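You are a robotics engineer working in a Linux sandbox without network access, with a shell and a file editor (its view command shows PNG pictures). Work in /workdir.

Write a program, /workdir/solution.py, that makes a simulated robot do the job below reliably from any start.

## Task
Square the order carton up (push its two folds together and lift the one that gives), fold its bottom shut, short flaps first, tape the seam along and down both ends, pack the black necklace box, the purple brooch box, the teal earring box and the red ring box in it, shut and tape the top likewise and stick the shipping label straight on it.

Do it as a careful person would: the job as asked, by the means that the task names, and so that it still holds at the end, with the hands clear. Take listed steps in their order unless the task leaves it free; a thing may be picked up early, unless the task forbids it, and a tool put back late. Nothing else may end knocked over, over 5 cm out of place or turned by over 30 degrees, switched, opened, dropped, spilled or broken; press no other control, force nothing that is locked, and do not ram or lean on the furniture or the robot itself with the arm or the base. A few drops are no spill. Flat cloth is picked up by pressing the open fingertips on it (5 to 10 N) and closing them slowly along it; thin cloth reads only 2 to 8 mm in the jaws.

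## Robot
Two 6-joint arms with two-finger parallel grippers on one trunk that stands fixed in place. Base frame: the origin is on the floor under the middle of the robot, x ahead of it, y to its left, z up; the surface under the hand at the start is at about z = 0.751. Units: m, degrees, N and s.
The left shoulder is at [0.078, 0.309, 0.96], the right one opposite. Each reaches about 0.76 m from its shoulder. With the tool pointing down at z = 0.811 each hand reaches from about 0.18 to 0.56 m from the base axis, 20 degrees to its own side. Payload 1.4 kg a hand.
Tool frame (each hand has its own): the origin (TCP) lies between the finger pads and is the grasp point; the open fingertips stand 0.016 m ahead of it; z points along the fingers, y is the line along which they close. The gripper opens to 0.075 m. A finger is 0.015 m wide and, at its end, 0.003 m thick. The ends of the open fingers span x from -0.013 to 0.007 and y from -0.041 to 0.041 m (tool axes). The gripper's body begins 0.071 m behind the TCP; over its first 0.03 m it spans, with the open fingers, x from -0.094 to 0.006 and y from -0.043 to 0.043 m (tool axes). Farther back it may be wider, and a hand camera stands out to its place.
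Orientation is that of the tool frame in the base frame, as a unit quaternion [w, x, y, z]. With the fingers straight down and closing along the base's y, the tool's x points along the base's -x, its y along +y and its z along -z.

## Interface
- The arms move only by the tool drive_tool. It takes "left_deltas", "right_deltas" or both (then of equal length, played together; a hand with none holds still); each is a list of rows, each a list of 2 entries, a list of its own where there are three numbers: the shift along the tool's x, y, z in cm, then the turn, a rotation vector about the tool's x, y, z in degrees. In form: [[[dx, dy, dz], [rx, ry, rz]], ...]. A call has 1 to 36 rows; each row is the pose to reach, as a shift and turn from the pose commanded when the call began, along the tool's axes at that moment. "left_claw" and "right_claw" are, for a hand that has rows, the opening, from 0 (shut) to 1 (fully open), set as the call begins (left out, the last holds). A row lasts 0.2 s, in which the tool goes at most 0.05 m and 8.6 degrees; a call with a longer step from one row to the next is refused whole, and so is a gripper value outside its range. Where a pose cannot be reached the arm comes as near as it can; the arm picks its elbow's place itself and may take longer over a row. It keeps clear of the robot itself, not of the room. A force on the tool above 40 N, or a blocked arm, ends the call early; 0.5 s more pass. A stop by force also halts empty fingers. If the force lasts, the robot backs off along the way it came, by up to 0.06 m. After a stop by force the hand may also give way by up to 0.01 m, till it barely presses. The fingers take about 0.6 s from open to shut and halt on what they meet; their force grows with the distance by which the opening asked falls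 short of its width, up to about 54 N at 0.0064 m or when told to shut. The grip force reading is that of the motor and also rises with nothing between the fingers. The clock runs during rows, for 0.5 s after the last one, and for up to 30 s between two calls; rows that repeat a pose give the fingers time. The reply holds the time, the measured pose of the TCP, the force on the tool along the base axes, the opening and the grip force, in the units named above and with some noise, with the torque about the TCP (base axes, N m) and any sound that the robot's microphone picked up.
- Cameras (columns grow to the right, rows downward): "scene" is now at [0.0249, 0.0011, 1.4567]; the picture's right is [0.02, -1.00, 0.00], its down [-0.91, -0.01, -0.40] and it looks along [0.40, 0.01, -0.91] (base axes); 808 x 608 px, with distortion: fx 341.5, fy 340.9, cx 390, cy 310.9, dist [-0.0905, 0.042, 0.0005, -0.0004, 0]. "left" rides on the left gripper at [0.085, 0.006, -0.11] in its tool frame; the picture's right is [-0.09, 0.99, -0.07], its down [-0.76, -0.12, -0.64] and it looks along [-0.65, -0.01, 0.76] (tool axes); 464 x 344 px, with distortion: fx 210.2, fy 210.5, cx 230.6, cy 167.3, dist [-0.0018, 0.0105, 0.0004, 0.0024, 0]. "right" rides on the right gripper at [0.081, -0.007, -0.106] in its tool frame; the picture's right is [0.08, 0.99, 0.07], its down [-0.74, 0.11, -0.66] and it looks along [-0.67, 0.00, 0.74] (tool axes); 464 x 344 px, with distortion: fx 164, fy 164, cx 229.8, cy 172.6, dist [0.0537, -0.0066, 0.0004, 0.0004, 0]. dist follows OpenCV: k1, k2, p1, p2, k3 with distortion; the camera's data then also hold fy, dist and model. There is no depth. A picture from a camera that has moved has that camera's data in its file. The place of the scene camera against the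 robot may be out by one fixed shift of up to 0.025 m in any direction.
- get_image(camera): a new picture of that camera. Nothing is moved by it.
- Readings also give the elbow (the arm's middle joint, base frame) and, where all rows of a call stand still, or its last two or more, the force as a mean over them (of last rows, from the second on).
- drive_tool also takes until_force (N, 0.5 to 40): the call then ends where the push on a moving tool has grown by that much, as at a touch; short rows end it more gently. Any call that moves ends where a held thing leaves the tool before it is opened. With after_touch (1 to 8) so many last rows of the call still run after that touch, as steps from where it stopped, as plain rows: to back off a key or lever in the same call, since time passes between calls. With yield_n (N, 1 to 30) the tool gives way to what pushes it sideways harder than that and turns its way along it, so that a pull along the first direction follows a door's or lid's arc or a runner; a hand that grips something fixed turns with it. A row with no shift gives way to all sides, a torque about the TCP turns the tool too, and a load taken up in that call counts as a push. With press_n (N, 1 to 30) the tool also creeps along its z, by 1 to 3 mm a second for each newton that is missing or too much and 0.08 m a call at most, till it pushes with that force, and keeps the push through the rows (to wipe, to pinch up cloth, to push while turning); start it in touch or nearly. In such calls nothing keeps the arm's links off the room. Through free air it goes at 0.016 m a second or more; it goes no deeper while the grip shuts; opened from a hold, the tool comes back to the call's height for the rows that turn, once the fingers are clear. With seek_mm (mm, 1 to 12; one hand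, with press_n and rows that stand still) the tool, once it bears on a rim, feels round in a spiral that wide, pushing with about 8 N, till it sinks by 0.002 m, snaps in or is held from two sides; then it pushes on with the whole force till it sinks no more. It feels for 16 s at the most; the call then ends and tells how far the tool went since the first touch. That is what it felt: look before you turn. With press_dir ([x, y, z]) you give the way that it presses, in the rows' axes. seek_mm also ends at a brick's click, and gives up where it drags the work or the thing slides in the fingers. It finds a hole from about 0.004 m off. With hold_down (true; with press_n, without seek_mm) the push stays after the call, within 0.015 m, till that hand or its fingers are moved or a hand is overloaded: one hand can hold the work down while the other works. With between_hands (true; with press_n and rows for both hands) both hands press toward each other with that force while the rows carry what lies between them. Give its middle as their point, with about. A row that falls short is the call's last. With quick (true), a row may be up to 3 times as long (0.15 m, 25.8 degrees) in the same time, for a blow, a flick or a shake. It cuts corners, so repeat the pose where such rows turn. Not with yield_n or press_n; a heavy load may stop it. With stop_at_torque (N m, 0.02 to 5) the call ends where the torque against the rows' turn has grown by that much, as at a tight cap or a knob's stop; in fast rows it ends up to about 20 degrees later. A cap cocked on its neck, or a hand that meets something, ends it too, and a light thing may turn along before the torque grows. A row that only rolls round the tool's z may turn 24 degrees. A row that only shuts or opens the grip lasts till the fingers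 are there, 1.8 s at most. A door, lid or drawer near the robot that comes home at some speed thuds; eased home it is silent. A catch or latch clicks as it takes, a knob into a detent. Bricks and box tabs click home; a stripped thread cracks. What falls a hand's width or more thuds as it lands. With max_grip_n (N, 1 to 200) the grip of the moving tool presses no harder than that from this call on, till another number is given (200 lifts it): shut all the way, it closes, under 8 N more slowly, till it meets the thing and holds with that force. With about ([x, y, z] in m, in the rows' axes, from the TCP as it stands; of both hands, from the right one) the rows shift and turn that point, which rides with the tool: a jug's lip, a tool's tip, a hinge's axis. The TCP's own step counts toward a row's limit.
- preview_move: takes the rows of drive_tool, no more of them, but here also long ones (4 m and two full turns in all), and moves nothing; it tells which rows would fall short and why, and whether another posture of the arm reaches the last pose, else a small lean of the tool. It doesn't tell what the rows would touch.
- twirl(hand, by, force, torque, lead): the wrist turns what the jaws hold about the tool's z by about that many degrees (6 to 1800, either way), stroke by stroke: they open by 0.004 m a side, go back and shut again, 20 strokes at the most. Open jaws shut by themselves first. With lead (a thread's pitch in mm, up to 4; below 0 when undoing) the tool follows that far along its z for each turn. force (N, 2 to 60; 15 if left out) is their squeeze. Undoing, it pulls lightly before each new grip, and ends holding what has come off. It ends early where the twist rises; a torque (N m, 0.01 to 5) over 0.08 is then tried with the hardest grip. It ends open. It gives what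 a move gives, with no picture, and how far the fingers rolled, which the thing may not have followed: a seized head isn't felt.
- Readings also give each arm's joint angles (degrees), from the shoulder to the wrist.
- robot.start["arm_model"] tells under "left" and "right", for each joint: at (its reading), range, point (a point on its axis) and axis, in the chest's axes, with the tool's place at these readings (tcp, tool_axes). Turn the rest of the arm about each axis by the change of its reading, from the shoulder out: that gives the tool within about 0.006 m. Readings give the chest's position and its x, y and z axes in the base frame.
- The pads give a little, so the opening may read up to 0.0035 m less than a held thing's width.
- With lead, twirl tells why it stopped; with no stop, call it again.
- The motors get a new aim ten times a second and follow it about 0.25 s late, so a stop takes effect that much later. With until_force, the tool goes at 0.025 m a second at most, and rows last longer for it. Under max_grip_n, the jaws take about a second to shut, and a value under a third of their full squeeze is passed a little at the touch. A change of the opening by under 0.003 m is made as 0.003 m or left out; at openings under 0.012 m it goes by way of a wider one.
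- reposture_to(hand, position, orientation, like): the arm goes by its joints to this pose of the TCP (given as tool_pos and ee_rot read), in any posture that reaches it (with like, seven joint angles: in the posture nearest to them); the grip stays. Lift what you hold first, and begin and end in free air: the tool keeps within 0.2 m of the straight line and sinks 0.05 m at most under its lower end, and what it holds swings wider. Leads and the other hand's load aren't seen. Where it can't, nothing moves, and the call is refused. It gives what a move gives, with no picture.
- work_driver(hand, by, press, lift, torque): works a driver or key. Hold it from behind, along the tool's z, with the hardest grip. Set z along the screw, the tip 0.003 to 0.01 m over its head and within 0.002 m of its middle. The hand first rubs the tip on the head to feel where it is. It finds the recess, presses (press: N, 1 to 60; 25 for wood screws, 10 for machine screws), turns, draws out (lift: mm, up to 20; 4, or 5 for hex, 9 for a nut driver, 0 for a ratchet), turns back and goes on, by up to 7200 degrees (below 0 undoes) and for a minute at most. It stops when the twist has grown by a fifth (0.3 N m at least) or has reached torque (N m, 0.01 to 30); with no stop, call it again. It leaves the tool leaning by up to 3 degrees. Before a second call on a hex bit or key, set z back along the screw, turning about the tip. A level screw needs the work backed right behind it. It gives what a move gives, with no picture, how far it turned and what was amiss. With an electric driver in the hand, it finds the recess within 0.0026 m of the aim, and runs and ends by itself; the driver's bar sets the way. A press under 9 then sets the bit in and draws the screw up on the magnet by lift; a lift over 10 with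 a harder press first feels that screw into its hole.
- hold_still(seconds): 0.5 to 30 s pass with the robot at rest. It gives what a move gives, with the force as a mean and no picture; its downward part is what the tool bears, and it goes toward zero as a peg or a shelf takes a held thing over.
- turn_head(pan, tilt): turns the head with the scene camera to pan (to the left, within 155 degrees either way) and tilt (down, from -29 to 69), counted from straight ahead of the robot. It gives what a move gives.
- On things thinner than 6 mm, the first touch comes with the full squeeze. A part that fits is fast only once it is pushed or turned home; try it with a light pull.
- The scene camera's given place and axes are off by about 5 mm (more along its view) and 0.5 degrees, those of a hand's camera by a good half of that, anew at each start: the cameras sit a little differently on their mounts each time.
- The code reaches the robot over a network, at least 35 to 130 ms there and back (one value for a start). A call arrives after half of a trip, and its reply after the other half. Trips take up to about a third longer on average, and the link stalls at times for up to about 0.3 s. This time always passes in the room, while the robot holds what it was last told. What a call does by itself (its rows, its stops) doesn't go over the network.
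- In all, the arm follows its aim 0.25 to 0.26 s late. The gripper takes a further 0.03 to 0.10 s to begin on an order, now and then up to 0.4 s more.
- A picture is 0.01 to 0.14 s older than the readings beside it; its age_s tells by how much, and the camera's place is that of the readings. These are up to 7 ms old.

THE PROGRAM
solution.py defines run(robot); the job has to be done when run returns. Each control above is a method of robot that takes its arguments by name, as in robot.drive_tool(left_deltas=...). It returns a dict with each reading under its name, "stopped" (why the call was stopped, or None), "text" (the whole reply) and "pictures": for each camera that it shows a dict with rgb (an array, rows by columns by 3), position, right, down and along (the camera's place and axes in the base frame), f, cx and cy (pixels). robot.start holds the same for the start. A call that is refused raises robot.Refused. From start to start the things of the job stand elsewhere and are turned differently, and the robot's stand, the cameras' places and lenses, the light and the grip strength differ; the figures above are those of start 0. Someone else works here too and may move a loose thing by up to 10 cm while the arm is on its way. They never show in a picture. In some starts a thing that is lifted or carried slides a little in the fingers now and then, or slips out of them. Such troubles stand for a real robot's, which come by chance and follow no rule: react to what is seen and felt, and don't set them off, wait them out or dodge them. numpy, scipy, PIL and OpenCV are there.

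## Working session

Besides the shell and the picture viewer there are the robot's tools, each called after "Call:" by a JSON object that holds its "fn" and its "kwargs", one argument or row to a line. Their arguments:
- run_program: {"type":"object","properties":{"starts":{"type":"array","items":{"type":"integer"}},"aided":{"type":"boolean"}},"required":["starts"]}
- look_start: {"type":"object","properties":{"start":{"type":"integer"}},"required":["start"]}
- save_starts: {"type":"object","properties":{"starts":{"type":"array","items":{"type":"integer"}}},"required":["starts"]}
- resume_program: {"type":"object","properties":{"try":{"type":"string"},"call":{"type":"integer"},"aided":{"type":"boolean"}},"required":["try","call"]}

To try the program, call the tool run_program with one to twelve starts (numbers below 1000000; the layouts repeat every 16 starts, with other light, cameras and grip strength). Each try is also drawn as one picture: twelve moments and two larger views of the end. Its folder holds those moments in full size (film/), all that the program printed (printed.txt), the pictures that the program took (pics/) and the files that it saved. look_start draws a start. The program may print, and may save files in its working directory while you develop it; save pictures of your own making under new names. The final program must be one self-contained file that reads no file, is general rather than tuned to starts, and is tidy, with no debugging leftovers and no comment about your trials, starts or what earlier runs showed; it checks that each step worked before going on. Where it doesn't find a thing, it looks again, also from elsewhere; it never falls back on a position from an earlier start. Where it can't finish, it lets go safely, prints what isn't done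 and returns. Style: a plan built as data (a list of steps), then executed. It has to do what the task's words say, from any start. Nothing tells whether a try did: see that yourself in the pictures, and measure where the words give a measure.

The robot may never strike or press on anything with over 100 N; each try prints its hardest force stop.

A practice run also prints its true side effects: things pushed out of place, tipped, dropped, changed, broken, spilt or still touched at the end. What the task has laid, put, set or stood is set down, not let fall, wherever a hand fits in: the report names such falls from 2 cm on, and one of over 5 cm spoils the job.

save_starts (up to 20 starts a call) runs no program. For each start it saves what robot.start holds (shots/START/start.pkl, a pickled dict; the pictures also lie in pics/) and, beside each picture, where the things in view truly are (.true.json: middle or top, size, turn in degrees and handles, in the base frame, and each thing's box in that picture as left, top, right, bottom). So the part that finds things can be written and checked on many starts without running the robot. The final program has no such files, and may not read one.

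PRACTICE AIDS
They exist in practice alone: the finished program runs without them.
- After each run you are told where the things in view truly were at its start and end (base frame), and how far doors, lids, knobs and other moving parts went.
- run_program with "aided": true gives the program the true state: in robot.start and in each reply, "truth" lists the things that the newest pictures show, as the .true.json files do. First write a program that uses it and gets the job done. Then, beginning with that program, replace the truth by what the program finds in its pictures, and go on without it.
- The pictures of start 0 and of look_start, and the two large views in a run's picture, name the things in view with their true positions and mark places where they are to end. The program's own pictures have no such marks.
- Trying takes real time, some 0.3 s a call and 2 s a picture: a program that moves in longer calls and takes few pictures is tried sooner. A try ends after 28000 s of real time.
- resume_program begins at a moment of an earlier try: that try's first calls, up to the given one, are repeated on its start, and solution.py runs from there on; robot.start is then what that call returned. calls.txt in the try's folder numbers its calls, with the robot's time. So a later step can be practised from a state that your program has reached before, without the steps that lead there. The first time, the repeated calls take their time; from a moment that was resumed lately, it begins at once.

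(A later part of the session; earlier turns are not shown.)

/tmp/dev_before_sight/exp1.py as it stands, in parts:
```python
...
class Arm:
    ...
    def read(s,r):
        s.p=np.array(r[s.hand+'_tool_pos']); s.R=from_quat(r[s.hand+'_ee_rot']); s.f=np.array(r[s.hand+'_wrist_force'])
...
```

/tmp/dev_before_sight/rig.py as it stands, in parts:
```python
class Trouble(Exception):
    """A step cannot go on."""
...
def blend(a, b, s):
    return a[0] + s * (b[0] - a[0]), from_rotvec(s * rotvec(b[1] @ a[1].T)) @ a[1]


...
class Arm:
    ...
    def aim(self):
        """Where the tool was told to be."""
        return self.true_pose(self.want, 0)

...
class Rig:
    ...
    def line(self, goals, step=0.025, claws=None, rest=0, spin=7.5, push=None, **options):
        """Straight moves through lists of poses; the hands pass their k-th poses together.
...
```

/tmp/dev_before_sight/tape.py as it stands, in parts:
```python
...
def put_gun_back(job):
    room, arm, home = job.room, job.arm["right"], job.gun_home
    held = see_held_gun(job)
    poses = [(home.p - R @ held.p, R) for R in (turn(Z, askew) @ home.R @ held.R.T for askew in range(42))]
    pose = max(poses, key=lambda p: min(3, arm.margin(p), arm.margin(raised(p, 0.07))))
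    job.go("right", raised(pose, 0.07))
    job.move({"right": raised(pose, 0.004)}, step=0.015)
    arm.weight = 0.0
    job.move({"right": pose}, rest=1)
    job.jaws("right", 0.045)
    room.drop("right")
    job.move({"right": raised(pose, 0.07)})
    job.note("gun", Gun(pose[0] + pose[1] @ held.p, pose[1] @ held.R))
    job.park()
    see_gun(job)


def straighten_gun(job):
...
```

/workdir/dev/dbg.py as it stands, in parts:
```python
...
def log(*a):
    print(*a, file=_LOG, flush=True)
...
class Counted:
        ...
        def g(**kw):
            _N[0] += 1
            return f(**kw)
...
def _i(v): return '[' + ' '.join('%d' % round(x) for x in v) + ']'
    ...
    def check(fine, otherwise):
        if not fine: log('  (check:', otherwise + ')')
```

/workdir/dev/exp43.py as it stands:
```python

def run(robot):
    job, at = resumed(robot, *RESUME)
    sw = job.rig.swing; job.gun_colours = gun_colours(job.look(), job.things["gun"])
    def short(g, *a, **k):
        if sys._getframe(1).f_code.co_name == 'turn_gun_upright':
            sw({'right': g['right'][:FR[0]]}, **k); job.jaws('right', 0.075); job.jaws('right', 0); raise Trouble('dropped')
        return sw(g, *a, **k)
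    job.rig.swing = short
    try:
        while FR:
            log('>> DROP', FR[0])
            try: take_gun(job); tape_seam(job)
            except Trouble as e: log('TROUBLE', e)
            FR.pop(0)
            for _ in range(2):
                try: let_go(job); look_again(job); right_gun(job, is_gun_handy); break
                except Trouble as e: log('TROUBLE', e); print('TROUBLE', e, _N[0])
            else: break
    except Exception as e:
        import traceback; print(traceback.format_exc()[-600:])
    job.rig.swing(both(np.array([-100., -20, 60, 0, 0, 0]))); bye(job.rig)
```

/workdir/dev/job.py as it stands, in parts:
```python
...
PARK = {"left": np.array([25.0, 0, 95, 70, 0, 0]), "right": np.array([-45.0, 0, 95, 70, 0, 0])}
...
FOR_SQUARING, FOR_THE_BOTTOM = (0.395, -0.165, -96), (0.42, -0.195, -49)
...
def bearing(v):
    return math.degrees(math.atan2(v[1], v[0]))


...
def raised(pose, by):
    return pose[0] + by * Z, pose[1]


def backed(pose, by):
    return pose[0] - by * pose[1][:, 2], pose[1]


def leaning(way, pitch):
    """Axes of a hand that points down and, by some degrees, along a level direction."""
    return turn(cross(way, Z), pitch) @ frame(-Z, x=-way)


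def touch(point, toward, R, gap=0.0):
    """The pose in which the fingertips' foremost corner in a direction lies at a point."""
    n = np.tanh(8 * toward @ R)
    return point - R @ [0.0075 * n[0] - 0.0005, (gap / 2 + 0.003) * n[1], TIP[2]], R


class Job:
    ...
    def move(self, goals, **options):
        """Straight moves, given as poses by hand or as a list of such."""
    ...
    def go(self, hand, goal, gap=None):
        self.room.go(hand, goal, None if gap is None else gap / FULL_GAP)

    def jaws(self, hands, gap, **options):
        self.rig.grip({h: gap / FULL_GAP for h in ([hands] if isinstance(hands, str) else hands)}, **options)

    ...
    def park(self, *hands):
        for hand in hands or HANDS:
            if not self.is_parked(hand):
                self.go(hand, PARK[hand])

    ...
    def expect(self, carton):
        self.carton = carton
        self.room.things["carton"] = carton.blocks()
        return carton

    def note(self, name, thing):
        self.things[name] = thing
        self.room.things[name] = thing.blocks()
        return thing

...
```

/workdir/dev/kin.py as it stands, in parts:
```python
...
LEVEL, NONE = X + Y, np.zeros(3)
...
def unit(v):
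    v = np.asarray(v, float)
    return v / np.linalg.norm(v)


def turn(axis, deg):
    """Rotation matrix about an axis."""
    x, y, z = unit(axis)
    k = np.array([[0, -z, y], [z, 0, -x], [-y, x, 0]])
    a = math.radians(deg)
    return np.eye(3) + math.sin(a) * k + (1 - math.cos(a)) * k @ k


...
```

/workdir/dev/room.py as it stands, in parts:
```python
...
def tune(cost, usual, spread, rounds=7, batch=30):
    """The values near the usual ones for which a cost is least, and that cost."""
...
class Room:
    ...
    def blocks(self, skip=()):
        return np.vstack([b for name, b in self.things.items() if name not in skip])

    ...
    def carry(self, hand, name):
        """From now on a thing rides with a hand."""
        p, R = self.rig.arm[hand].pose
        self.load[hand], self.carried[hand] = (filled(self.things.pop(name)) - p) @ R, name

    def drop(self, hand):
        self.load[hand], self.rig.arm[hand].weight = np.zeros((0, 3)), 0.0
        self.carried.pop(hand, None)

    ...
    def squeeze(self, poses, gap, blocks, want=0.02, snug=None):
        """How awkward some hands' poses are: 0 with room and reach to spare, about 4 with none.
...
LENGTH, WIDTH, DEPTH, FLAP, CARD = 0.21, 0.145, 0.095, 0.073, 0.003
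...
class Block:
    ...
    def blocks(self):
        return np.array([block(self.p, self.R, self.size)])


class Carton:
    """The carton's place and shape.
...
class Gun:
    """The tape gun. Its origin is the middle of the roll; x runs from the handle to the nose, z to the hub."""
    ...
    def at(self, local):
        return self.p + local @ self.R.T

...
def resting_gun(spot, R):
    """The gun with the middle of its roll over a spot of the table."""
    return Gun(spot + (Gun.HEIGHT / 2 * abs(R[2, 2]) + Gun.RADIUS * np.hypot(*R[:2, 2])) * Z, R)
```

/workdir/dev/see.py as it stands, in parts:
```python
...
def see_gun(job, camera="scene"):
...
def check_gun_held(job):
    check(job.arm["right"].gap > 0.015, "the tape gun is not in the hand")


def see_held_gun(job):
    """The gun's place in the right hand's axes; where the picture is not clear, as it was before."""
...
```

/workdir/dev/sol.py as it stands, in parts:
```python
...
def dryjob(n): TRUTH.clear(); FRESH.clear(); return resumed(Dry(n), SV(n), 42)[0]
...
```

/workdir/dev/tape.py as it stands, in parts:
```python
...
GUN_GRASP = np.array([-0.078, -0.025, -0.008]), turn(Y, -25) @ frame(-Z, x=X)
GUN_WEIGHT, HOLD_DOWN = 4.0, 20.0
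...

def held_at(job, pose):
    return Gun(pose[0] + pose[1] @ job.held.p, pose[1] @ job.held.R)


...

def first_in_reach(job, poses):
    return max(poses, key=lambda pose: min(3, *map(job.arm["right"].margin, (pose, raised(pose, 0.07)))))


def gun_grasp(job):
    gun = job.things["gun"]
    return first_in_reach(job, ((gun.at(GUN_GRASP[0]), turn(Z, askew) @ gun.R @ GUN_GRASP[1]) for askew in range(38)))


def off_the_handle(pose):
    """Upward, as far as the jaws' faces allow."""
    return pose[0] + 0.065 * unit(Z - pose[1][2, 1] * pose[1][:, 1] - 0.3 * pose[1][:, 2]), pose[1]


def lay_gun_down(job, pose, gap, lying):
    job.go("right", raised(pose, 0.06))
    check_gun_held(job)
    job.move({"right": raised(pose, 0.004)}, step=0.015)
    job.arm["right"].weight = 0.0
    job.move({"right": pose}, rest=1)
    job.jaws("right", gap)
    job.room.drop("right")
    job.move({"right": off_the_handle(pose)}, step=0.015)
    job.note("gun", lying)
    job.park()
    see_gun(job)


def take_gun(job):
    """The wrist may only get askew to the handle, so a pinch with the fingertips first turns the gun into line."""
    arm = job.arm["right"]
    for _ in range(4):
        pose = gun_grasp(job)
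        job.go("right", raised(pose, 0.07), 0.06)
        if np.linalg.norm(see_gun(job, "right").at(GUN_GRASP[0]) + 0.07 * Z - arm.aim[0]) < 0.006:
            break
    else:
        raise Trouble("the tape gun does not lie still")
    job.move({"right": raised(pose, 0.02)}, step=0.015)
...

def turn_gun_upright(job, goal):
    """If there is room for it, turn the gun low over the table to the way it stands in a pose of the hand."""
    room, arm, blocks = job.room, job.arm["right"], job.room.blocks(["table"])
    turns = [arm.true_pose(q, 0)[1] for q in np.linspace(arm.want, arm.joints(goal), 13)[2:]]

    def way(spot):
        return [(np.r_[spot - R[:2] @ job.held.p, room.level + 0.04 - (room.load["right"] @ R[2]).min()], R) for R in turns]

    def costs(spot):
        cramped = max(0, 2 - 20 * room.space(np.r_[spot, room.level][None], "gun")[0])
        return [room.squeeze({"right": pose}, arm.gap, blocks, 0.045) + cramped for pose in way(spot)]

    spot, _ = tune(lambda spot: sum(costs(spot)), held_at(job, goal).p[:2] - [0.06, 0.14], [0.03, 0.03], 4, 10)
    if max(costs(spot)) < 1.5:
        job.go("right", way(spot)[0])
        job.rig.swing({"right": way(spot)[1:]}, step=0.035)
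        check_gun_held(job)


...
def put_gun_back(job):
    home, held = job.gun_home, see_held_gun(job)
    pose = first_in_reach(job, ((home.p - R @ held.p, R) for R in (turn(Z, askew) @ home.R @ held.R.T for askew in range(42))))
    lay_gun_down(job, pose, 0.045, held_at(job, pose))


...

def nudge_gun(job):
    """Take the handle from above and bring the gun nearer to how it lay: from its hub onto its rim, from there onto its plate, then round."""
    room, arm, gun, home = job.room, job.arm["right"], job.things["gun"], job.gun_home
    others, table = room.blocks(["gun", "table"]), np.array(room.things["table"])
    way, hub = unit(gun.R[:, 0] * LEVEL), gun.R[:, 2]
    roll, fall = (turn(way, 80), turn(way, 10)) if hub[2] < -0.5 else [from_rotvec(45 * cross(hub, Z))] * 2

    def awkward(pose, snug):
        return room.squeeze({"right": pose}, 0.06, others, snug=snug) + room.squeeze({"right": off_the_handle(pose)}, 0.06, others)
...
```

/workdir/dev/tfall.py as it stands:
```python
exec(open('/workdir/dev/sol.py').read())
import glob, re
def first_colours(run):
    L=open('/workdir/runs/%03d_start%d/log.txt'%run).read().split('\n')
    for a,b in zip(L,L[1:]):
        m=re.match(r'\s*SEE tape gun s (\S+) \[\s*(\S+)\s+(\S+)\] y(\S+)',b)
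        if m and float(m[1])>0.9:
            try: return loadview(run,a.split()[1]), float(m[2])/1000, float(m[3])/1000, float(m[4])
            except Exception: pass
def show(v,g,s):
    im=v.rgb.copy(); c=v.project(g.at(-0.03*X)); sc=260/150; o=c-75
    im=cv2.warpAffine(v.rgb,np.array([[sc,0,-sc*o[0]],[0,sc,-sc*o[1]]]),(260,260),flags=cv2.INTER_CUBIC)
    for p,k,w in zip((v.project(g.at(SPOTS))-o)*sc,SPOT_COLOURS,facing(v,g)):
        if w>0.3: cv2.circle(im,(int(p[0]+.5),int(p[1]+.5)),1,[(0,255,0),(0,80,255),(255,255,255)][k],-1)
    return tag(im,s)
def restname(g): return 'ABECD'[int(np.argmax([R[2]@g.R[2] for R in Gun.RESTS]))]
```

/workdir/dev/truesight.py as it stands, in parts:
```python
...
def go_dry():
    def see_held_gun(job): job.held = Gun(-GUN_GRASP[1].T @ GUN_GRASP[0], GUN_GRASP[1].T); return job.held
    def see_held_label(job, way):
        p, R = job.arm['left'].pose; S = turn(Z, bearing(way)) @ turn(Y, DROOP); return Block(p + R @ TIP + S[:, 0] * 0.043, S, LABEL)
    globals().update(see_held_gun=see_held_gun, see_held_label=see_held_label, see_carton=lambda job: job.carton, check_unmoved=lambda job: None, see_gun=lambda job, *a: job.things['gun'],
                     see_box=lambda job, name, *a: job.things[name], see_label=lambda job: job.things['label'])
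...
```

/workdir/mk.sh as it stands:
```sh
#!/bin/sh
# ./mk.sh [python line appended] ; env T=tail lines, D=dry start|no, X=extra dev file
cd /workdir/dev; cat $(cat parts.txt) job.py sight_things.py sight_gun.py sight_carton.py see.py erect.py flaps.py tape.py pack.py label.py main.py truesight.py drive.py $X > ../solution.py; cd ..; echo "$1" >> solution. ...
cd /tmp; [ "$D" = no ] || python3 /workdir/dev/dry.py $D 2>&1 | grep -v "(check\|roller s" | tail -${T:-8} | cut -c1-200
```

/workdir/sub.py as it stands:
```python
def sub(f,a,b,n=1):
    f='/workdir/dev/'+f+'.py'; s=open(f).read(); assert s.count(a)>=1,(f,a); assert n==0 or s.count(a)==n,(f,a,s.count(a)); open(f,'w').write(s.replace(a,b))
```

```bash
cd /workdir && cp dev/tape.py /tmp/tape_nudge.py && cat > /tmp/e.py <<'E'
from sub import sub
s=open('dev/tape.py').read(); a=s.index('def nudge_gun')
s=s[:a]+'''def shove_gun(job, track):
    """Draw the shut fingertips through some points, each given with the way in which they push there."""
    room, gun = job.room, job.things["gun"]
    others, table = room.blocks(["gun", "table"]), np.array(room.things["table"])
    outward = unit((track[0][0] - job.arm["right"].kin.base) * LEVEL)

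    def stroke(x):
        poses = [touch(*key, leaning(turn(Z, x[0]) @ outward, x[1]) @ turn(Z, x[2])) for key in track]
        return [raised(poses[0], 0.06), *poses, raised(blend(poses[-1], poses[0], 0.1), 0.06)]

    def cost(x):
        return sum(room.squeeze({"right": pose}, 0, others, snug=np.vstack([table, gun.blocks()]) if k < 2 else table)
                   for k, pose in enumerate(stroke(x)))

    x, awk = tune(cost, [0, 25, 0], [20, 15, 50], 6, 20)
    log('  nudge', _i(x), '%.1f' % awk)
    job.go("right", stroke(x)[0], 0)
    job.move({"right": stroke(x)[1:]}, step=0.012)
    job.park()
    see_gun(job)


def roll_gun_onto_rim(job):
    room, gun = job.room, job.things["gun"]

    def rolled(x):
        guns = (resting_gun(gun.p - Gun.HEIGHT / 2 * Z + [s * x[0], s * x[1], 0], turn(Z, s * x[2]) @ gun.R @ turn(X, 80 * s))
                for s in np.linspace(0, 1, 6))
        return [(g.at([-0.11, -0.025, 0]), g.R @ turn(Y, x[3]) @ turn(Z, 180)) for g in guns]

    others, table = room.blocks(["gun", "table"]), np.array(room.things["table"])
    x, awk = tune(lambda x: sum(room.squeeze({"right": pose}, 0.045, others, snug=table) for pose in rolled(x)), [0, 0, 0, 5], [0.03, 0.03, 15, 6])
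    log('  nudge B', np.round(x, 3), '%.1f' % awk)
    poses = rolled(x)
    job.go("right", backed(poses[0], 0.06), 0.06)
    job.move({"right": poses[0]}, step=0.015)
    job.jaws("right", 0, max_grip_n=200)
    job.move({"right": poses[1:]}, step=0.01, spin=5)
    job.jaws("right", 0.06)
    job.move({"right": backed(poses[-1], 0.06)}, step=0.015)
    job.note("gun", Gun(poses[-1][0] + poses[-1][1] @ poses[0][1].T @ (gun.p - poses[0][0]), poses[-1][1] @ poses[0][1].T @ gun.R))
    job.park()
    see_gun(job)


def right_gun(job, until):
    """Bit by bit, bring a gun that has fallen from its hub onto its rim, from there onto its plate, then round and home."""
    for _ in range(9):
        if until(job):
            return
        gun, hub = job.things["gun"], job.things["gun"].R[:, 2]
        askew = bearing(gun.R.T @ (job.gun_home.R[:, 0] if hub[2] > 0 else gun.p - job.arm["right"].kin.base))
        if abs(hub[2]) < 0.5:
            shove_gun(job, [(gun.p + 0.035 * Z + out * hub, -hub) for out in (0.05, -0.04)])
        elif abs(askew) > 15:
            side = np.sign(askew)
            turned = [gun.R @ turn(Z, side * angle) for angle in np.linspace(-8, min(abs(askew), 55), 4)]
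            shove_gun(job, [(gun.p + R @ [-0.15, side * 0.008 - 0.025, 0] - 0.01 * Z, -side * R[:, 1]) for R in turned])
        elif hub[2] < 0:
            roll_gun_onto_rim(job)
        else:
            take_gun(job)
            put_gun_back(job)
    raise Trouble("the tape gun does not come to lie as it should")
'''
a=s.index('def held_at'); b=s.index('def turn_gun_upright')
s=s[:a]+'''def first_in_reach(job, poses):
    return max(poses, key=lambda pose: min(3, *map(job.arm["right"].margin, (pose, raised(pose, 0.07)))))


def gun_grasp(job):
    gun = job.things["gun"]
    return first_in_reach(job, ((gun.at(GUN_GRASP[0]), turn(Z, askew) @ gun.R @ GUN_GRASP[1]) for askew in range(38)))


def held_at(job, pose):
    return Gun(pose[0] + pose[1] @ job.held.p, pose[1] @ job.held.R)


def take_gun(job):
    """The wrist may only get askew to the handle, so a pinch with the fingertips first turns the gun into line."""
    arm = job.arm["right"]
    for _ in range(4):
        pose = gun_grasp(job)
        job.go("right", raised(pose, 0.07), 0.06)
        if np.linalg.norm(see_gun(job, "right").at(GUN_GRASP[0]) + 0.07 * Z - arm.aim[0]) < 0.006:
            break
    else:
        raise Trouble("the tape gun does not lie still")
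    job.move({"right": raised(pose, 0.02)}, step=0.015)
    job.jaws("right", 0.016, max_grip_n=200)
    job.jaws("right", 0.036)
    job.move({"right": pose}, step=0.01)
    job.jaws("right", 0, rows=4)
    check(0.018 < arm.gap < 0.028, "the tape gun's handle is not between the fingers")
    job.held = Gun(-GUN_GRASP[0] @ GUN_GRASP[1], GUN_GRASP[1].T)
    arm.weight, arm.weight_at = GUN_WEIGHT, job.held.at([-0.005, -0.012, 0])
    job.fallen.discard("gun")
    job.note("gun", held_at(job, arm.pose))
    job.room.carry("right", "gun")
    job.move({"right": raised(pose, 0.045)}, step=0.015)


'''+s[b:]
s=s.replace('''    home, held = job.gun_home, see_held_gun(job)
''','''    arm, home, held = job.arm["right"], job.gun_home, see_held_gun(job)
''').replace('''    lay_gun_down(job, pose, 0.045, held_at(job, pose))
''','''    job.go("right", raised(pose, 0.07))
    check_gun_held(job)
    job.move({"right": raised(pose, 0.004)}, step=0.015)
    arm.weight = 0.0
    job.move({"right": pose}, rest=1)
    job.jaws("right", 0.045)
    job.room.drop("right")
    job.move({"right": raised(pose, 0.07)})
    job.note("gun", held_at(job, pose))
    job.park()
    see_gun(job)
''')
open('dev/tape.py','w').write(s)
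E
PYTHONPATH=. python3 /tmp/e.py; D=no ./mk.sh; cat > /tmp/t2.py <<'E'
exec(open('/workdir/dev/tfall.py').read())
go_dry(); dice=np.random.default_rng(1)
for n in (3,6,7,11,0):
    job=dryjob(n); job.expect(Carton([*FOR_THE_BOTTOM[:2], job.room.level+FLAP+DEPTH/2], turn(Z,FOR_THE_BOTTOM[2]), 90, [[53,90,53,90],[0]*4])); job.park(); h=job.gun_home
    for k,R in enumerate(Gun.RESTS+Gun.RESTS[1:2]):
        yaw=dice.uniform(0,360) if k<5 else -28; g=job.note('gun', resting_gun(np.array([0.51,-0.54,job.room.level])+dice.uniform(-.05,.05,3)*LEVEL, turn(Z,yaw)@R)); it=iter([0,1])
        try: right_gun(job,lambda j: next(it)); r='ok'
        except Trouble as e: r=str(e); job.room.drop('right'); job.arm['right'].want=PARK['right']; job.arm['right'].sent=job.rig.robot._r.pose['right']=job.arm['right'].kin.pose(PARK['right'])
        print('   ', 'ABECDB'[k], _i(100*g.p[:2]), round(bearing(g.R[:,0])), r, '|' if k%2==0 else '\\n')
E
python3 /tmp/t2.py 2>&1 | grep -v "tune \|^#\|(check\|^L" | tr '\n' ' ' | sed 's/\\n/\n/g; s/  */ /g; s/nudge//g'
```

```text
  [-13 57 -93] 0.1 A [56 -58] -176 ok |  [-28 32 37] 0.0 B [50 -51] 112 ok 
  [0 25 0] 0.0 E [46 -51] -162 ok |  [3 32 4] 0.0 C [54 -56] -61 ok 
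  [-5 30 39] 0.0 D [50 -57] -132 ok |  B [-0.002 0.004 -9.721 3.745] 0.0 B [54 -56] -28 ok 
  [0 25 0] 0.0 A [56 -52] -7 ok |  [-1 27 -13] 0.0 B [48 -49] 100 ok 
  [0 31 6] 0.0 E [52 -51] 42 ok |  [0 25 0] 0.0 C [46 -54] 150 ok 
  [6 30 12] 0.0 D [52 -50] -158 ok |  B [ 0.004 0.005 -19.751 8.322] 0.0 B [49 -51] -28 ok 
  [-19 55 46] 0.0 A [54 -58] -176 ok |  [2 36 1] 0.4 B [54 -57] -114 ok 
  [0 25 0] 0.0 E [47 -50] 69 ok |  [-2 24 5] 0.0 C [51 -56] 136 ok 
  [-4 26 -8] 0.0 D [53 -51] 52 ok |  B [ 0.005 0.01 -6.977 5.112] 0.0 B [48 -53] -28 ok 
  [0 25 0] 0.0 A [48 -54] -13 ok |  [6 51 80] 0.0 B [52 -59] 152 ok 
  [0 25 0] 0.0 E [54 -50] -29 ok |  [2 38 1] 0.0 C [54 -57] -92 ok 
  [2 39 17] 0.0 D [54 -57] -157 ok |  B [ 0.006 0.005 -18.828 7.029] 0.0 B [49 -52] -28 ok 
  [36 40 -48] 12.8 A [46 -56] 143 ok |  [0 25 0] 0.0 B [52 -55] 38 ok 
  [0 25 0] 0.0 E [50 -50] -125 ok |  [2 25 -11] 0.0 C [49 -54] 112 ok 
  [2 25 8] 0.0 D [48 -56] 179 ok |  B [-0.028 0.013 -6.031 6.382] 0.0 B [49 -51] -28 ok 
 
```

```bash
cd /workdir && X=exp43.py D=no ./mk.sh "RESUME=((80,54),135); FR=[3,5,4,6,7,2,8,9,10]"
```

```text
(no output)
```

Call:
{"fn": "resume_program", "kwargs": {
  "try": "080_start54",
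  "call": 135,
  "aided": true
}}

```text
start 54: the program ran to its end; ended at 438 s after 150 calls; force stops 0; side effects: sleeve teal was pushed out of place; picture: runs/084_start54/film.png
truly, at the start (base frame, m): order carton middle [0.485, -0.188, 0.757], turned -92.0 degrees; black necklace box middle [0.434, 0.191, 0.77], turned -97.0 degrees; order carton inside top [0.443, -0.186, 0.831], turned -92.0 degrees; purple brooch box middle [0.436, 0.056, 0.772], turned -122.0 degrees; teal earring box middle [0.528, 0.078, 0.771], turned -124.0 degrees; red ring box middle [0.557, 0.179, 0.776], turned -98.0 degrees; shipping label middle [0.682, 0.063, 0.831], turned -100.0 degrees; order carton front bottom flap middle [0.401, -0.185, 0.757], turned to 0.0 degrees (shut 90.0, open 0.0); order carton left bottom flap middle [0.406, -0.152, 0.763], turned to 0.0 degrees (shut 90.0, open 0.0); order carton back bottom flap middle [0.396, -0.33, 0.766], turned to 0.0 degrees (shut 90.0, open 0.0); order carton left wall middle [0.487, -0.155, 0.763], turned to 2.0 degrees (shut 90.0, open 0.0); order carton back wall middle [0.48, -0.333, 0.766], turned to 178.0 degrees (shut 90.0, open 0.0); order carton left top flap middle [0.567, -0.158, 0.763], turned to 0.0 degrees (shut 90.0, open 0.0); order carton front top flap middle [0.57, -0.191, 0.757], turned to 0.0 degrees (shut 90.0, open 0.0); order carton back top flap middle [0.564, -0.336, 0.766], turned to 0.0 degrees (shut 90.0, open 0.0); red tape gun middle [0.511, -0.512, 0.785], turned 21.0 degrees
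truly, at the end (base frame, m): order carton middle [0.393, -0.248, 0.876], turned -41.0 degrees
truly, parts that move: order carton front bottom flap turns from 90 (shut) to 0 (open) degrees: 0 at the start, 0 to 90.3 on the way, 53.2 at the end; order carton left bottom flap turns from 90 (shut) to 0 (open) degrees: 0 at the start, 0 to 90 on the way, 89.1 at the end; order carton back bottom flap turns from 90 (shut) to 0 (open) degrees: 0 at the start, 0 to 90.3 on the way, 53.1 at the end; order carton left wall turns from 90 (shut) to 0 (open) degrees: 2 at the start, 2 to 87.4 on the way, 87.3 at the end; order carton back wall turns from 90 (shut) to 0 (open) degrees: 178 at the start, 92.6 to 178 on the way, 92.7 at the end; order carton left top flap turns from 90 (shut) to 0 (open) degrees: 0 at the start, 0 to 0 on the way, 0 at the end; order carton front top flap turns from 90 (shut) to 0 (open) degrees: 0 at the start, 0 to 1.4 on the way, 1.1 at the end; order carton back top flap turns from 90 (shut) to 0 (open) degrees: 0 at the start, 0 to 2.1 on the way, 1.7 at the end
TROUBLE the right arm is too short for a move 280
TROUBLE the right arm is too short for a move 283
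```

```bash
cd /workdir && ./gl | grep -v "tune "
```

```text
>> DROP 3
  r 0.99 [537 -490] y21 A
#148 gun[0.615,-0.568,0.785] y121 t0
  s 1.09 [583 -537] y121 A mid[609 -567 782]
 nudge [21 56 -65] 10.9
#164 gun[0.588,-0.585,0.785] y77 t0
  s 1.27 [582 -544] y77 A mid[581 -583 782]
 nudge [1 51 0] 2.8
#168 gun[0.551,-0.575,0.785] y20 t0
  s 1.26 [577 -551] y22 A mid[543 -571 782]
>> DROP 5
  r 0.99 [577 -554] y20 A mid[543 -574 782]
#183 gun[0.514,-0.497,0.844] y94 t72
#192 gun[0.569,-0.496,0.785] y27 t0
  s 0.96 [592 -469] y28 A
  s 0.96 [592 -469] y28 A
>> DROP 4
  r 0.99 [593 -472] y28 A
#208 gun[0.552,-0.517,0.785] y130 t0
  s 1.09 [517 -492] y130 A mid[547 -518 782]
 nudge [-15 45 -78] 0.6
#218 gun[0.499,-0.546,0.785] y78 t0
  s 1.26 [493 -505] y79 A mid[493 -545 782]
 nudge [1 30 -27] 0.0
#222 gun[0.447,-0.525,0.785] y26 t0
  s 1.27 [472 -498] y27 A mid[440 -523 782]
>> DROP 6
  r 0.99 [472 -499] y28 A mid[440 -523 782]
#237 gun[0.509,-0.475,0.846] y113 t73
#246 gun[0.629,-0.454,0.785] y38 t0
  s 0.96 [647 -422] y38 A
  s 0.96 [647 -422] y38 A
>> DROP 7
  r 0.98 [647 -422] y39 A
#263 gun[0.428,-0.453,0.849] y137 t72
#271 gun[0.705,-0.358,0.785] y50 t0
  s 0.93 [715 -321] y51 A
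  s 0.93 [715 -321] y52 A
 nudge [9 43 -2] 1.1
#278 gun[0.686,-0.349,0.785] y35 t0
  s 0.84 [704 -319] y35 A
TROUBLE the right arm is too short for a move
  s 0.85 [704 -318] y35 A
TROUBLE the right arm is too short for a move
```

```bash
cd /workdir && sed -i "s/job.jaws('right', 0.075); job.jaws('right', 0); raise/job.rig.line({'right': [job.arm['right'].aim, raised(backed(job.arm['right'].aim, 0.07), 0.02)]}, step=0.04, claws={'right': 0.6}); job.jaws('right', 0); raise/" dev/exp43.py; X=exp43.py D=no ./mk.sh "RESUME=((80,54),135); FR=[5,6,7,8,9,10,4,11]"
```

```text
(no output)
```

Call:
{"fn": "resume_program", "kwargs": {
  "try": "080_start54",
  "call": 135,
  "aided": true
}}

```text
start 54: the program ran to its end; ended at 309 s after 50 calls; force stops 0; side effects: none; picture: runs/085_start54/film.png
truly, at the start (base frame, m): order carton middle [0.485, -0.188, 0.757], turned -92.0 degrees; black necklace box middle [0.434, 0.191, 0.77], turned -97.0 degrees; order carton inside top [0.443, -0.186, 0.831], turned -92.0 degrees; purple brooch box middle [0.436, 0.056, 0.772], turned -122.0 degrees; teal earring box middle [0.528, 0.078, 0.771], turned -124.0 degrees; red ring box middle [0.557, 0.179, 0.776], turned -98.0 degrees; shipping label middle [0.682, 0.063, 0.831], turned -100.0 degrees; order carton front bottom flap middle [0.401, -0.185, 0.757], turned to 0.0 degrees (shut 90.0, open 0.0); order carton left bottom flap middle [0.406, -0.152, 0.763], turned to 0.0 degrees (shut 90.0, open 0.0); order carton back bottom flap middle [0.396, -0.33, 0.766], turned to 0.0 degrees (shut 90.0, open 0.0); order carton left wall middle [0.487, -0.155, 0.763], turned to 2.0 degrees (shut 90.0, open 0.0); order carton back wall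 middle [0.48, -0.333, 0.766], turned to 178.0 degrees (shut 90.0, open 0.0); order carton left top flap middle [0.567, -0.158, 0.763], turned to 0.0 degrees (shut 90.0, open 0.0); order carton front top flap middle [0.57, -0.191, 0.757], turned to 0.0 degrees (shut 90.0, open 0.0); order carton back top flap middle [0.564, -0.336, 0.766], turned to 0.0 degrees (shut 90.0, open 0.0); red tape gun middle [0.511, -0.512, 0.785], turned 21.0 degrees
truly, at the end (base frame, m): order carton middle [0.364, -0.249, 0.876], turned -51.0 degrees
truly, parts that move: order carton front bottom flap turns from 90 (shut) to 0 (open) degrees: 0 at the start, 0 to 90.3 on the way, 53.3 at the end; order carton left bottom flap turns from 90 (shut) to 0 (open) degrees: 0 at the start, 0 to 90 on the way, 89.9 at the end; order carton back bottom flap turns from 90 (shut) to 0 (open) degrees: 0 at the start, 0 to 90.3 on the way, 53.2 at the end; order carton left wall turns from 90 (shut) to 0 (open) degrees: 2 at the start, 2 to 87.3 on the way, 87.3 at the end; order carton back wall turns from 90 (shut) to 0 (open) degrees: 178 at the start, 92.7 to 178 on the way, 92.7 at the end; order carton left top flap turns from 90 (shut) to 0 (open) degrees: 0 at the start, 0 to 0 on the way, 0 at the end; order carton front top flap turns from 90 (shut) to 0 (open) degrees: 0 at the start, 0 to 1.4 on the way, 1.4 at the end; order carton back top flap turns from 90 (shut) to 0 (open) degrees: 0 at the start, 0 to 1.8 on the way, 1.8 at the end
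TROUBLE the right arm is too short for a move 180
TROUBLE the right arm is too short for a move 183
```

```bash
cd /workdir && ./gl DROP 90 | grep -v "tune \| r 0.9"
```

```text
>> DROP 5
#148 gun[0.473,-0.493,0.843] y106 t90
#152 gun[0.473,-0.492,0.843] y106 t90
  s 1.27 [464 -476] y104 D mid[469 -493 844]
 nudge [0 28 -2] 0.0
#162 gun[0.526,-0.486,0.843] y93 t90
  s 1.22 [519 -470] y90 D mid[519 -487 844]
 nudge [5 25 -17] 0.0
#166 gun[0.579,-0.493,0.843] y77 t90
  s 1.15 [576 -478] y71 D mid[570 -494 844]
 nudge [5 33 -16] 0.0
#170 gun[0.625,-0.513,0.843] y56 t90
  s 0.89 [625 -502] y45 D mid[613 -514 844]
 nudge [2 42 -19] 0.0
#174 gun[0.668,-0.547,0.843] y58 t90
  s 0.90 [667 -535] y47 D mid[655 -547 844]
 nudge [-1 55 -4] 0.0
#178 gun[0.704,-0.581,0.785] y89 t0
  s 1.24 [687 -540] y90 A mid[695 -579 782]
 nudge [-13 70 89] 55.8
TROUBLE the right arm is too short for a move
  s 1.24 [687 -541] y91 A mid[694 -579 782]
 nudge [-13 70 89] 56.2
TROUBLE the right arm is too short for a move
```

```bash
cd /workdir && ls && ls dev && wc -l dev/*.py | tail -60 && cat mk.sh
```

```text
dev
dryall.sh
gl
lg
lq
mk.sh
pics
runs
sh.py
shots
solution.py
start0
sub.py
tc.sh
v
ba.py
ba2.py
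calib.py
cam.py
dbg.py
drive.py
dropper.py
dry.py
erect.py
exp1.py
exp10.py
exp11.py
exp12.py
exp13.py
exp14.py
exp15.py
exp16.py
exp17.py
exp18.py
exp19.py
exp2.py
exp20.py
exp21.py
exp22.py
exp23.py
exp24.py
exp25.py
exp26.py
exp27.py
exp28.py
exp29.py
exp3.py
exp30.py
exp31.py
exp32.py
exp33.py
exp34.py
exp35.py
exp36.py
exp37.py
exp38.py
exp39.py
exp4.py
exp40.py
exp41.py
exp42.py
exp43.py
exp5.py
exp6.py
exp7.py
exp8.py
exp9.py
flaps.py
job.py
kin.py
label.py
lib.py
main.py
mkds.py
mont.py
pack.py
parts.txt
prim.py
ref.py
rig.py
room.py
routelog.py
see.py
sight_carton.py
sight_gun.py
sight_things.py
sol.py
stepwise.py
tape.py
tbox.py
tcal.py
tcar.py
tcar2.py
tfall.py
tgun.py
truesight.py
    19 dev/exp20.py
    37 dev/exp21.py
    25 dev/exp22.py
    25 dev/exp23.py
    23 dev/exp24.py
     9 dev/exp25.py
    29 dev/exp26.py
    19 dev/exp27.py
    38 dev/exp28.py
    19 dev/exp29.py
    27 dev/exp3.py
    43 dev/exp30.py
    84 dev/exp31.py
    92 dev/exp32.py
    82 dev/exp33.py
    52 dev/exp34.py
    46 dev/exp35.py
    48 dev/exp36.py
    10 dev/exp37.py
    13 dev/exp38.py
    25 dev/exp39.py
    36 dev/exp4.py
    22 dev/exp40.py
    27 dev/exp41.py
     6 dev/exp42.py
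    22 dev/exp43.py
    35 dev/exp5.py
    34 dev/exp6.py
    35 dev/exp7.py
    26 dev/exp8.py
    17 dev/exp9.py
   200 dev/flaps.py
   107 dev/job.py
   138 dev/kin.py
    84 dev/label.py
    58 dev/lib.py
    88 dev/main.py
    21 dev/mkds.py
    17 dev/mont.py
   181 dev/pack.py
    50 dev/prim.py
    48 dev/ref.py
   270 dev/rig.py
   347 dev/room.py
    15 dev/routelog.py
   181 dev/see.py
    48 dev/sight_carton.py
    98 dev/sight_gun.py
    59 dev/sight_things.py
    30 dev/sol.py
     7 dev/stepwise.py
   231 dev/tape.py
    20 dev/tbox.py
    28 dev/tcal.py
    20 dev/tcar.py
     8 dev/tcar2.py
    16 dev/tfall.py
    17 dev/tgun.py
    32 dev/truesight.py
  4932 total
#!/bin/sh
# ./mk.sh [python line appended] ; env T=tail lines, D=dry start|no, X=extra dev file
cd /workdir/dev; cat $(cat parts.txt) job.py sight_things.py sight_gun.py sight_carton.py see.py erect.py flaps.py tape.py pack.py label.py main.py truesight.py drive.py $X > ../solution.py; cd ..; echo "$1" >> solution.py
cd /tmp; [ "$D" = no ] || python3 /workdir/dev/dry.py $D 2>&1 | grep -v "(check\|roller s" | tail -${T:-8} | cut -c1-200
```

```bash
cd /workdir && cat dev/tape.py
```

```text
# ---------------------------------------------------------------- taping

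GUN_GRASP = np.array([-0.078, -0.025, -0.008]), turn(Y, -25) @ frame(-Z, x=X)
GUN_WEIGHT, HOLD_DOWN = 4.0, 20.0
NO_TAPE = "no tape runs off the gun"

# The roller's way: along the seam from its middle, height over the lid, the gun's tilt,
# the push along and up, and the length of a row. Each part ends with a stretch on which tape is laid.
UP_THE_FIRST_END = [(-0.14, -0.042, 85, 0, 0, 0.015), (-0.121, -0.042, 85, 0, 0, 0.01), (-0.121, -0.042, 85, 2.5, 0, 0.001),
                    (-0.121, -0.044, 85, 5, 0, 0.001), (-0.121, -0.034, 85, 5, 0.5, 0.002), (-0.121, -0.008, 85, 4.7, 0.5, 0.004)]
TO_THE_MIDDLE = [(-0.121, -0.005, 85, 0.5, 0.5, 0.001), (-0.122, 0.014, 85, 0, 0.8, 0.005), (-0.102, 0.014, 85, 0.4, 0, 0.005),
                 (-0.099, 0.011, 85, 0.4, -4.8, 0.001), (-0.008, 0.011, 80, 0.4, -5.2, 0.007)]
ALONG_THE_REST = [(0.099, 0.011, 42, 0.3, -5, 0.01)]
DOWN_THE_OTHER_END = [(0.102, 0.011, 41, 0.3, -0.5, 0.002), (0.126, 0.014, 36, 0.5, 0, 0.006), (0.126, -0.008, 33, 0, -0.5, 0.006),
                      (0.121, -0.01, 33, -5, -0.3, 0.0015), (0.122, -0.044, 33, -5.2, -0.4, 0.004)]
CUT = [(0.122 + max(0, tilt - 48) / 2000, -0.044, tilt, -5, 0, 0.005) for tilt in (44, 49, 53, 57)]


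def first_in_reach(job, poses):
    return max(poses, key=lambda pose: min(3, *map(job.arm["right"].margin, (pose, raised(pose, 0.07)))))


def gun_grasp(job):
    gun = job.things["gun"]
    return first_in_reach(job, ((gun.at(GUN_GRASP[0]), turn(Z, askew) @ gun.R @ GUN_GRASP[1]) for askew in range(38)))


def held_at(job, pose):
    return Gun(pose[0] + pose[1] @ job.held.p, pose[1] @ job.held.R)


def take_gun(job):
    """The wrist may only get askew to the handle, so a pinch with the fingertips first turns the gun into line."""
    arm = job.arm["right"]
    for _ in range(4):
        pose = gun_grasp(job)
        job.go("right", raised(pose, 0.07), 0.06)
        if np.linalg.norm(see_gun(job, "right").at(GUN_GRASP[0]) + 0.07 * Z - arm.aim[0]) < 0.006:
            break
    else:
        raise Trouble("the tape gun does not lie still")
    job.move({"right": raised(pose, 0.02)}, step=0.015)
    job.jaws("right", 0.016, max_grip_n=200)
    job.jaws("right", 0.036)
    job.move({"right": pose}, step=0.01)
    job.jaws("right", 0, rows=4)
    check(0.018 < arm.gap < 0.028, "the tape gun's handle is not between the fingers")
    job.held = Gun(-GUN_GRASP[0] @ GUN_GRASP[1], GUN_GRASP[1].T)
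    arm.weight, arm.weight_at = GUN_WEIGHT, job.held.at([-0.005, -0.012, 0])
    job.fallen.discard("gun")
    job.note("gun", held_at(job, arm.pose))
    job.room.carry("right", "gun")
    job.move({"right": raised(pose, 0.045)}, step=0.015)


def turn_gun_upright(job, goal):
    """If there is room for it, turn the gun low over the table to the way it stands in a pose of the hand."""
    room, arm, blocks = job.room, job.arm["right"], job.room.blocks(["table"])
    turns = [arm.true_pose(q, 0)[1] for q in np.linspace(arm.want, arm.joints(goal), 13)[2:]]

    def way(spot):
        return [(np.r_[spot - R[:2] @ job.held.p, room.level + 0.04 - (room.load["right"] @ R[2]).min()], R) for R in turns]

    def costs(spot):
        cramped = max(0, 2 - 20 * room.space(np.r_[spot, room.level][None], "gun")[0])
        return [room.squeeze({"right": pose}, arm.gap, blocks, 0.045) + cramped for pose in way(spot)]

    spot, _ = tune(lambda spot: sum(costs(spot)), held_at(job, goal).p[:2] - [0.06, 0.14], [0.03, 0.03], 4, 10)
    if max(costs(spot)) < 1.5:
        job.go("right", way(spot)[0])
        job.rig.swing({"right": way(spot)[1:]}, step=0.035)
        check_gun_held(job)


def tape_seam(job):
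    """Roll the tape up one end, along the seam and down the other end, and cut it there."""
    room, c, left, right = job.room, job.carton, job.arm["left"], job.arm["right"]
    way, across, lid, harder = -c.R[:, 0], c.R[:, 1], c.lid, 1 + 0.2 * job.troubles.count(NO_TAPE)

    def roller(s, z, tilt, *_):
        nose = turn(across, tilt) @ -way
        R = np.c_[nose, cross(nose, across), -across] @ job.held.R.T
        return lid + s * way + z * Z - R @ job.held.at(Gun.ROLLER), R

    def roll(row):
        job.move({"right": roller(*row)}, step=row[5], spin=4, push={"right": harder * (row[3] * way + row[4] * Z)})
        p, R = right.pose; d = p + R @ right.at - lid; a = (R @ job.held.R)[:, 0]
        log('   roller s %.0f c %.0f z %.0f tilt %.0f' % (1000 * d @ way, 1000 * d @ across, 1000 * d[2], math.degrees(math.atan2(-a[2], -a @ way))), 'F', np.round([right.felt @ way, right.felt @ across, right.felt[2]], 1))

    def lay(rows):
        right.at = see_held_gun(job).at(Gun.ROLLER)
        for row in rows:
            roll(row)
        check(job.heard("rip"), NO_TAPE)

    def beside(x):
        return touch(lid + 0.056 * across + x[2] * way, -Z, turn(Z, x[0]) @ leaning(-across, x[1]) @ turn(Z, x[3]))

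    see_held_gun(job)
    swept = [room.balls("right", right.ahead(right.joints(roller(*row)), NONE)) for row in (*ALONG_THE_REST, *DOWN_THE_OTHER_END[1:3], CUT[2])]
    blocks = np.vstack([room.blocks(["carton"]), block(lid + 0.15 * Z, c.R, [0.7, 0.05, 0.3])])

    def hindrance(x):
        cost = room.squeeze({"left": beside(x)}, 0, blocks, snug=c.blocks())
        if cost > 8:
            return cost + 8
        arm = link_balls(left.kin, left.ahead(left.joints(beside(x)), -14 * Z))
        return cost + 4 * max(0, 1 - min(room.between(arm, balls) for balls in swept) / 0.02) ** 2

    x, _ = tune(hindrance, [45, 70, 0.03, 0], [12, 6, 0.004, 15], 5, 15)
    turn_gun_upright(job, roller(-0.15, -0.042, 85))
    job.go("right", roller(-0.15, -0.042, 85))
    check_gun_held(job)
    job.bear(left=-HOLD_DOWN * Z)
    job.strip_unfinished = True
    lay(UP_THE_FIRST_END)
    lay(TO_THE_MIDDLE)
    job.bear(left=NONE, right=-6 * Z)
    job.move({"left": [raised(left.aim, 0.015), raised(beside(x), 0.015), beside(x)]}, step=0.015, claws={"left": 0})
    job.bear(left=-7 * Z)
    lay(ALONG_THE_REST)
    job.bear(left=2 * way - HOLD_DOWN * Z)
    lay(DOWN_THE_OTHER_END)
    job.strip_unfinished = False
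    for row in CUT:
        roll(row)
        if job.heard("snap"):
            break
    roll((0.15, -0.04, row[2], 0, 0, 0.008))
    job.bear(left=NONE)
    job.move({"left": [raised(backed(left.aim, 0.005), 0.02), raised(backed(left.aim, 0.04), 0.04)]})
    roll((0.16, 0.05, row[2], 0, 0, 0.025))
    right.at = TIP


def is_taped(job):
    carton = see_carton(job)
    return taped(job.view, carton, job.tints) > 0.8 and not job.strip_unfinished


def put_gun_back(job):
    arm, home, held = job.arm["right"], job.gun_home, see_held_gun(job)
    pose = first_in_reach(job, ((home.p - R @ held.p, R) for R in (turn(Z, askew) @ home.R @ held.R.T for askew in range(42))))
    job.go("right", raised(pose, 0.07))
    check_gun_held(job)
    job.move({"right": raised(pose, 0.004)}, step=0.015)
    arm.weight = 0.0
    job.move({"right": pose}, rest=1)
    job.jaws("right", 0.045)
    job.room.drop("right")
    job.move({"right": raised(pose, 0.07)})
    job.note("gun", held_at(job, pose))
    job.park()
    see_gun(job)


def is_gun_handy(job):
    return job.things["gun"].R[2, 2] > 0.9 and job.room.squeeze({"right": gun_grasp(job)}, 0.06, job.room.blocks(["gun", "table"])) < 4


def is_gun_home(job):
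    gun, home = job.things["gun"], job.gun_home
    return (np.array(apart((gun.p, gun.R), (home.p, home.R))) < [0.035, 18]).all()


def shove_gun(job, track):
    """Draw the shut fingertips through some points, each given with the way in which they push there."""
    room, gun = job.room, job.things["gun"]
    others, table = room.blocks(["gun", "table"]), np.array(room.things["table"])
    outward = unit((track[0][0] - job.arm["right"].kin.base) * LEVEL)

    def stroke(x):
        poses = [touch(*key, leaning(turn(Z, x[0]) @ outward, x[1]) @ turn(Z, x[2])) for key in track]
        return [raised(poses[0], 0.06), *poses, raised(blend(poses[-1], poses[0], 0.1), 0.06)]

    def cost(x):
        return sum(room.squeeze({"right": pose}, 0, others, snug=np.vstack([table, gun.blocks()]) if k < 2 else table)
                   for k, pose in enumerate(stroke(x)))

    x, awk = tune(cost, [0, 25, 0], [20, 15, 50], 6, 20)
    log('  nudge', _i(x), '%.1f' % awk)
    job.go("right", stroke(x)[0], 0)
    job.move({"right": stroke(x)[1:]}, step=0.012)
    job.park()
    see_gun(job)


def roll_gun_onto_rim(job):
    room, gun = job.room, job.things["gun"]

    def rolled(x):
        guns = (resting_gun(gun.p - Gun.HEIGHT / 2 * Z + [s * x[0], s * x[1], 0], turn(Z, s * x[2]) @ gun.R @ turn(X, 80 * s))
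                for s in np.linspace(0, 1, 6))
        return [(g.at([-0.11, -0.025, 0]), g.R @ turn(Y, x[3]) @ turn(Z, 180)) for g in guns]

    others, table = room.blocks(["gun", "table"]), np.array(room.things["table"])
    x, awk = tune(lambda x: sum(room.squeeze({"right": pose}, 0.045, others, snug=table) for pose in rolled(x)), [0, 0, 0, 5], [0.03, 0.03, 15, 6])
    log('  nudge B', np.round(x, 3), '%.1f' % awk)
    poses = rolled(x)
    job.go("right", backed(poses[0], 0.06), 0.06)
    job.move({"right": poses[0]}, step=0.015)
    job.jaws("right", 0, max_grip_n=200)
    job.move({"right": poses[1:]}, step=0.01, spin=5)
    job.jaws("right", 0.06)
    job.move({"right": backed(poses[-1], 0.06)}, step=0.015)
    job.note("gun", Gun(poses[-1][0] + poses[-1][1] @ poses[0][1].T @ (gun.p - poses[0][0]), poses[-1][1] @ poses[0][1].T @ gun.R))
    job.park()
    see_gun(job)


def right_gun(job, until):
    """Bit by bit, bring a gun that has fallen from its hub onto its rim, from there onto its plate, then round and home."""
    for _ in range(9):
        if until(job):
            return
        gun, hub = job.things["gun"], job.things["gun"].R[:, 2]
        askew = bearing(gun.R.T @ (job.gun_home.R[:, 0] if hub[2] > 0 else gun.p - job.arm["right"].kin.base))
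        if abs(hub[2]) < 0.5:
            shove_gun(job, [(gun.p + 0.035 * Z + out * hub, -hub) for out in (0.05, -0.04)])
        elif abs(askew) > 15:
            side = np.sign(askew)
            turned = [gun.R @ turn(Z, side * angle) for angle in np.linspace(-8, min(abs(askew), 55), 4)]
            shove_gun(job, [(gun.p + R @ [-0.15, side * 0.008 - 0.025, 0] - 0.01 * Z, -side * R[:, 1]) for R in turned])
        elif hub[2] < 0:
            roll_gun_onto_rim(job)
        else:
            take_gun(job)
            put_gun_back(job)
    raise Trouble("the tape gun does not come to lie as it should")
```

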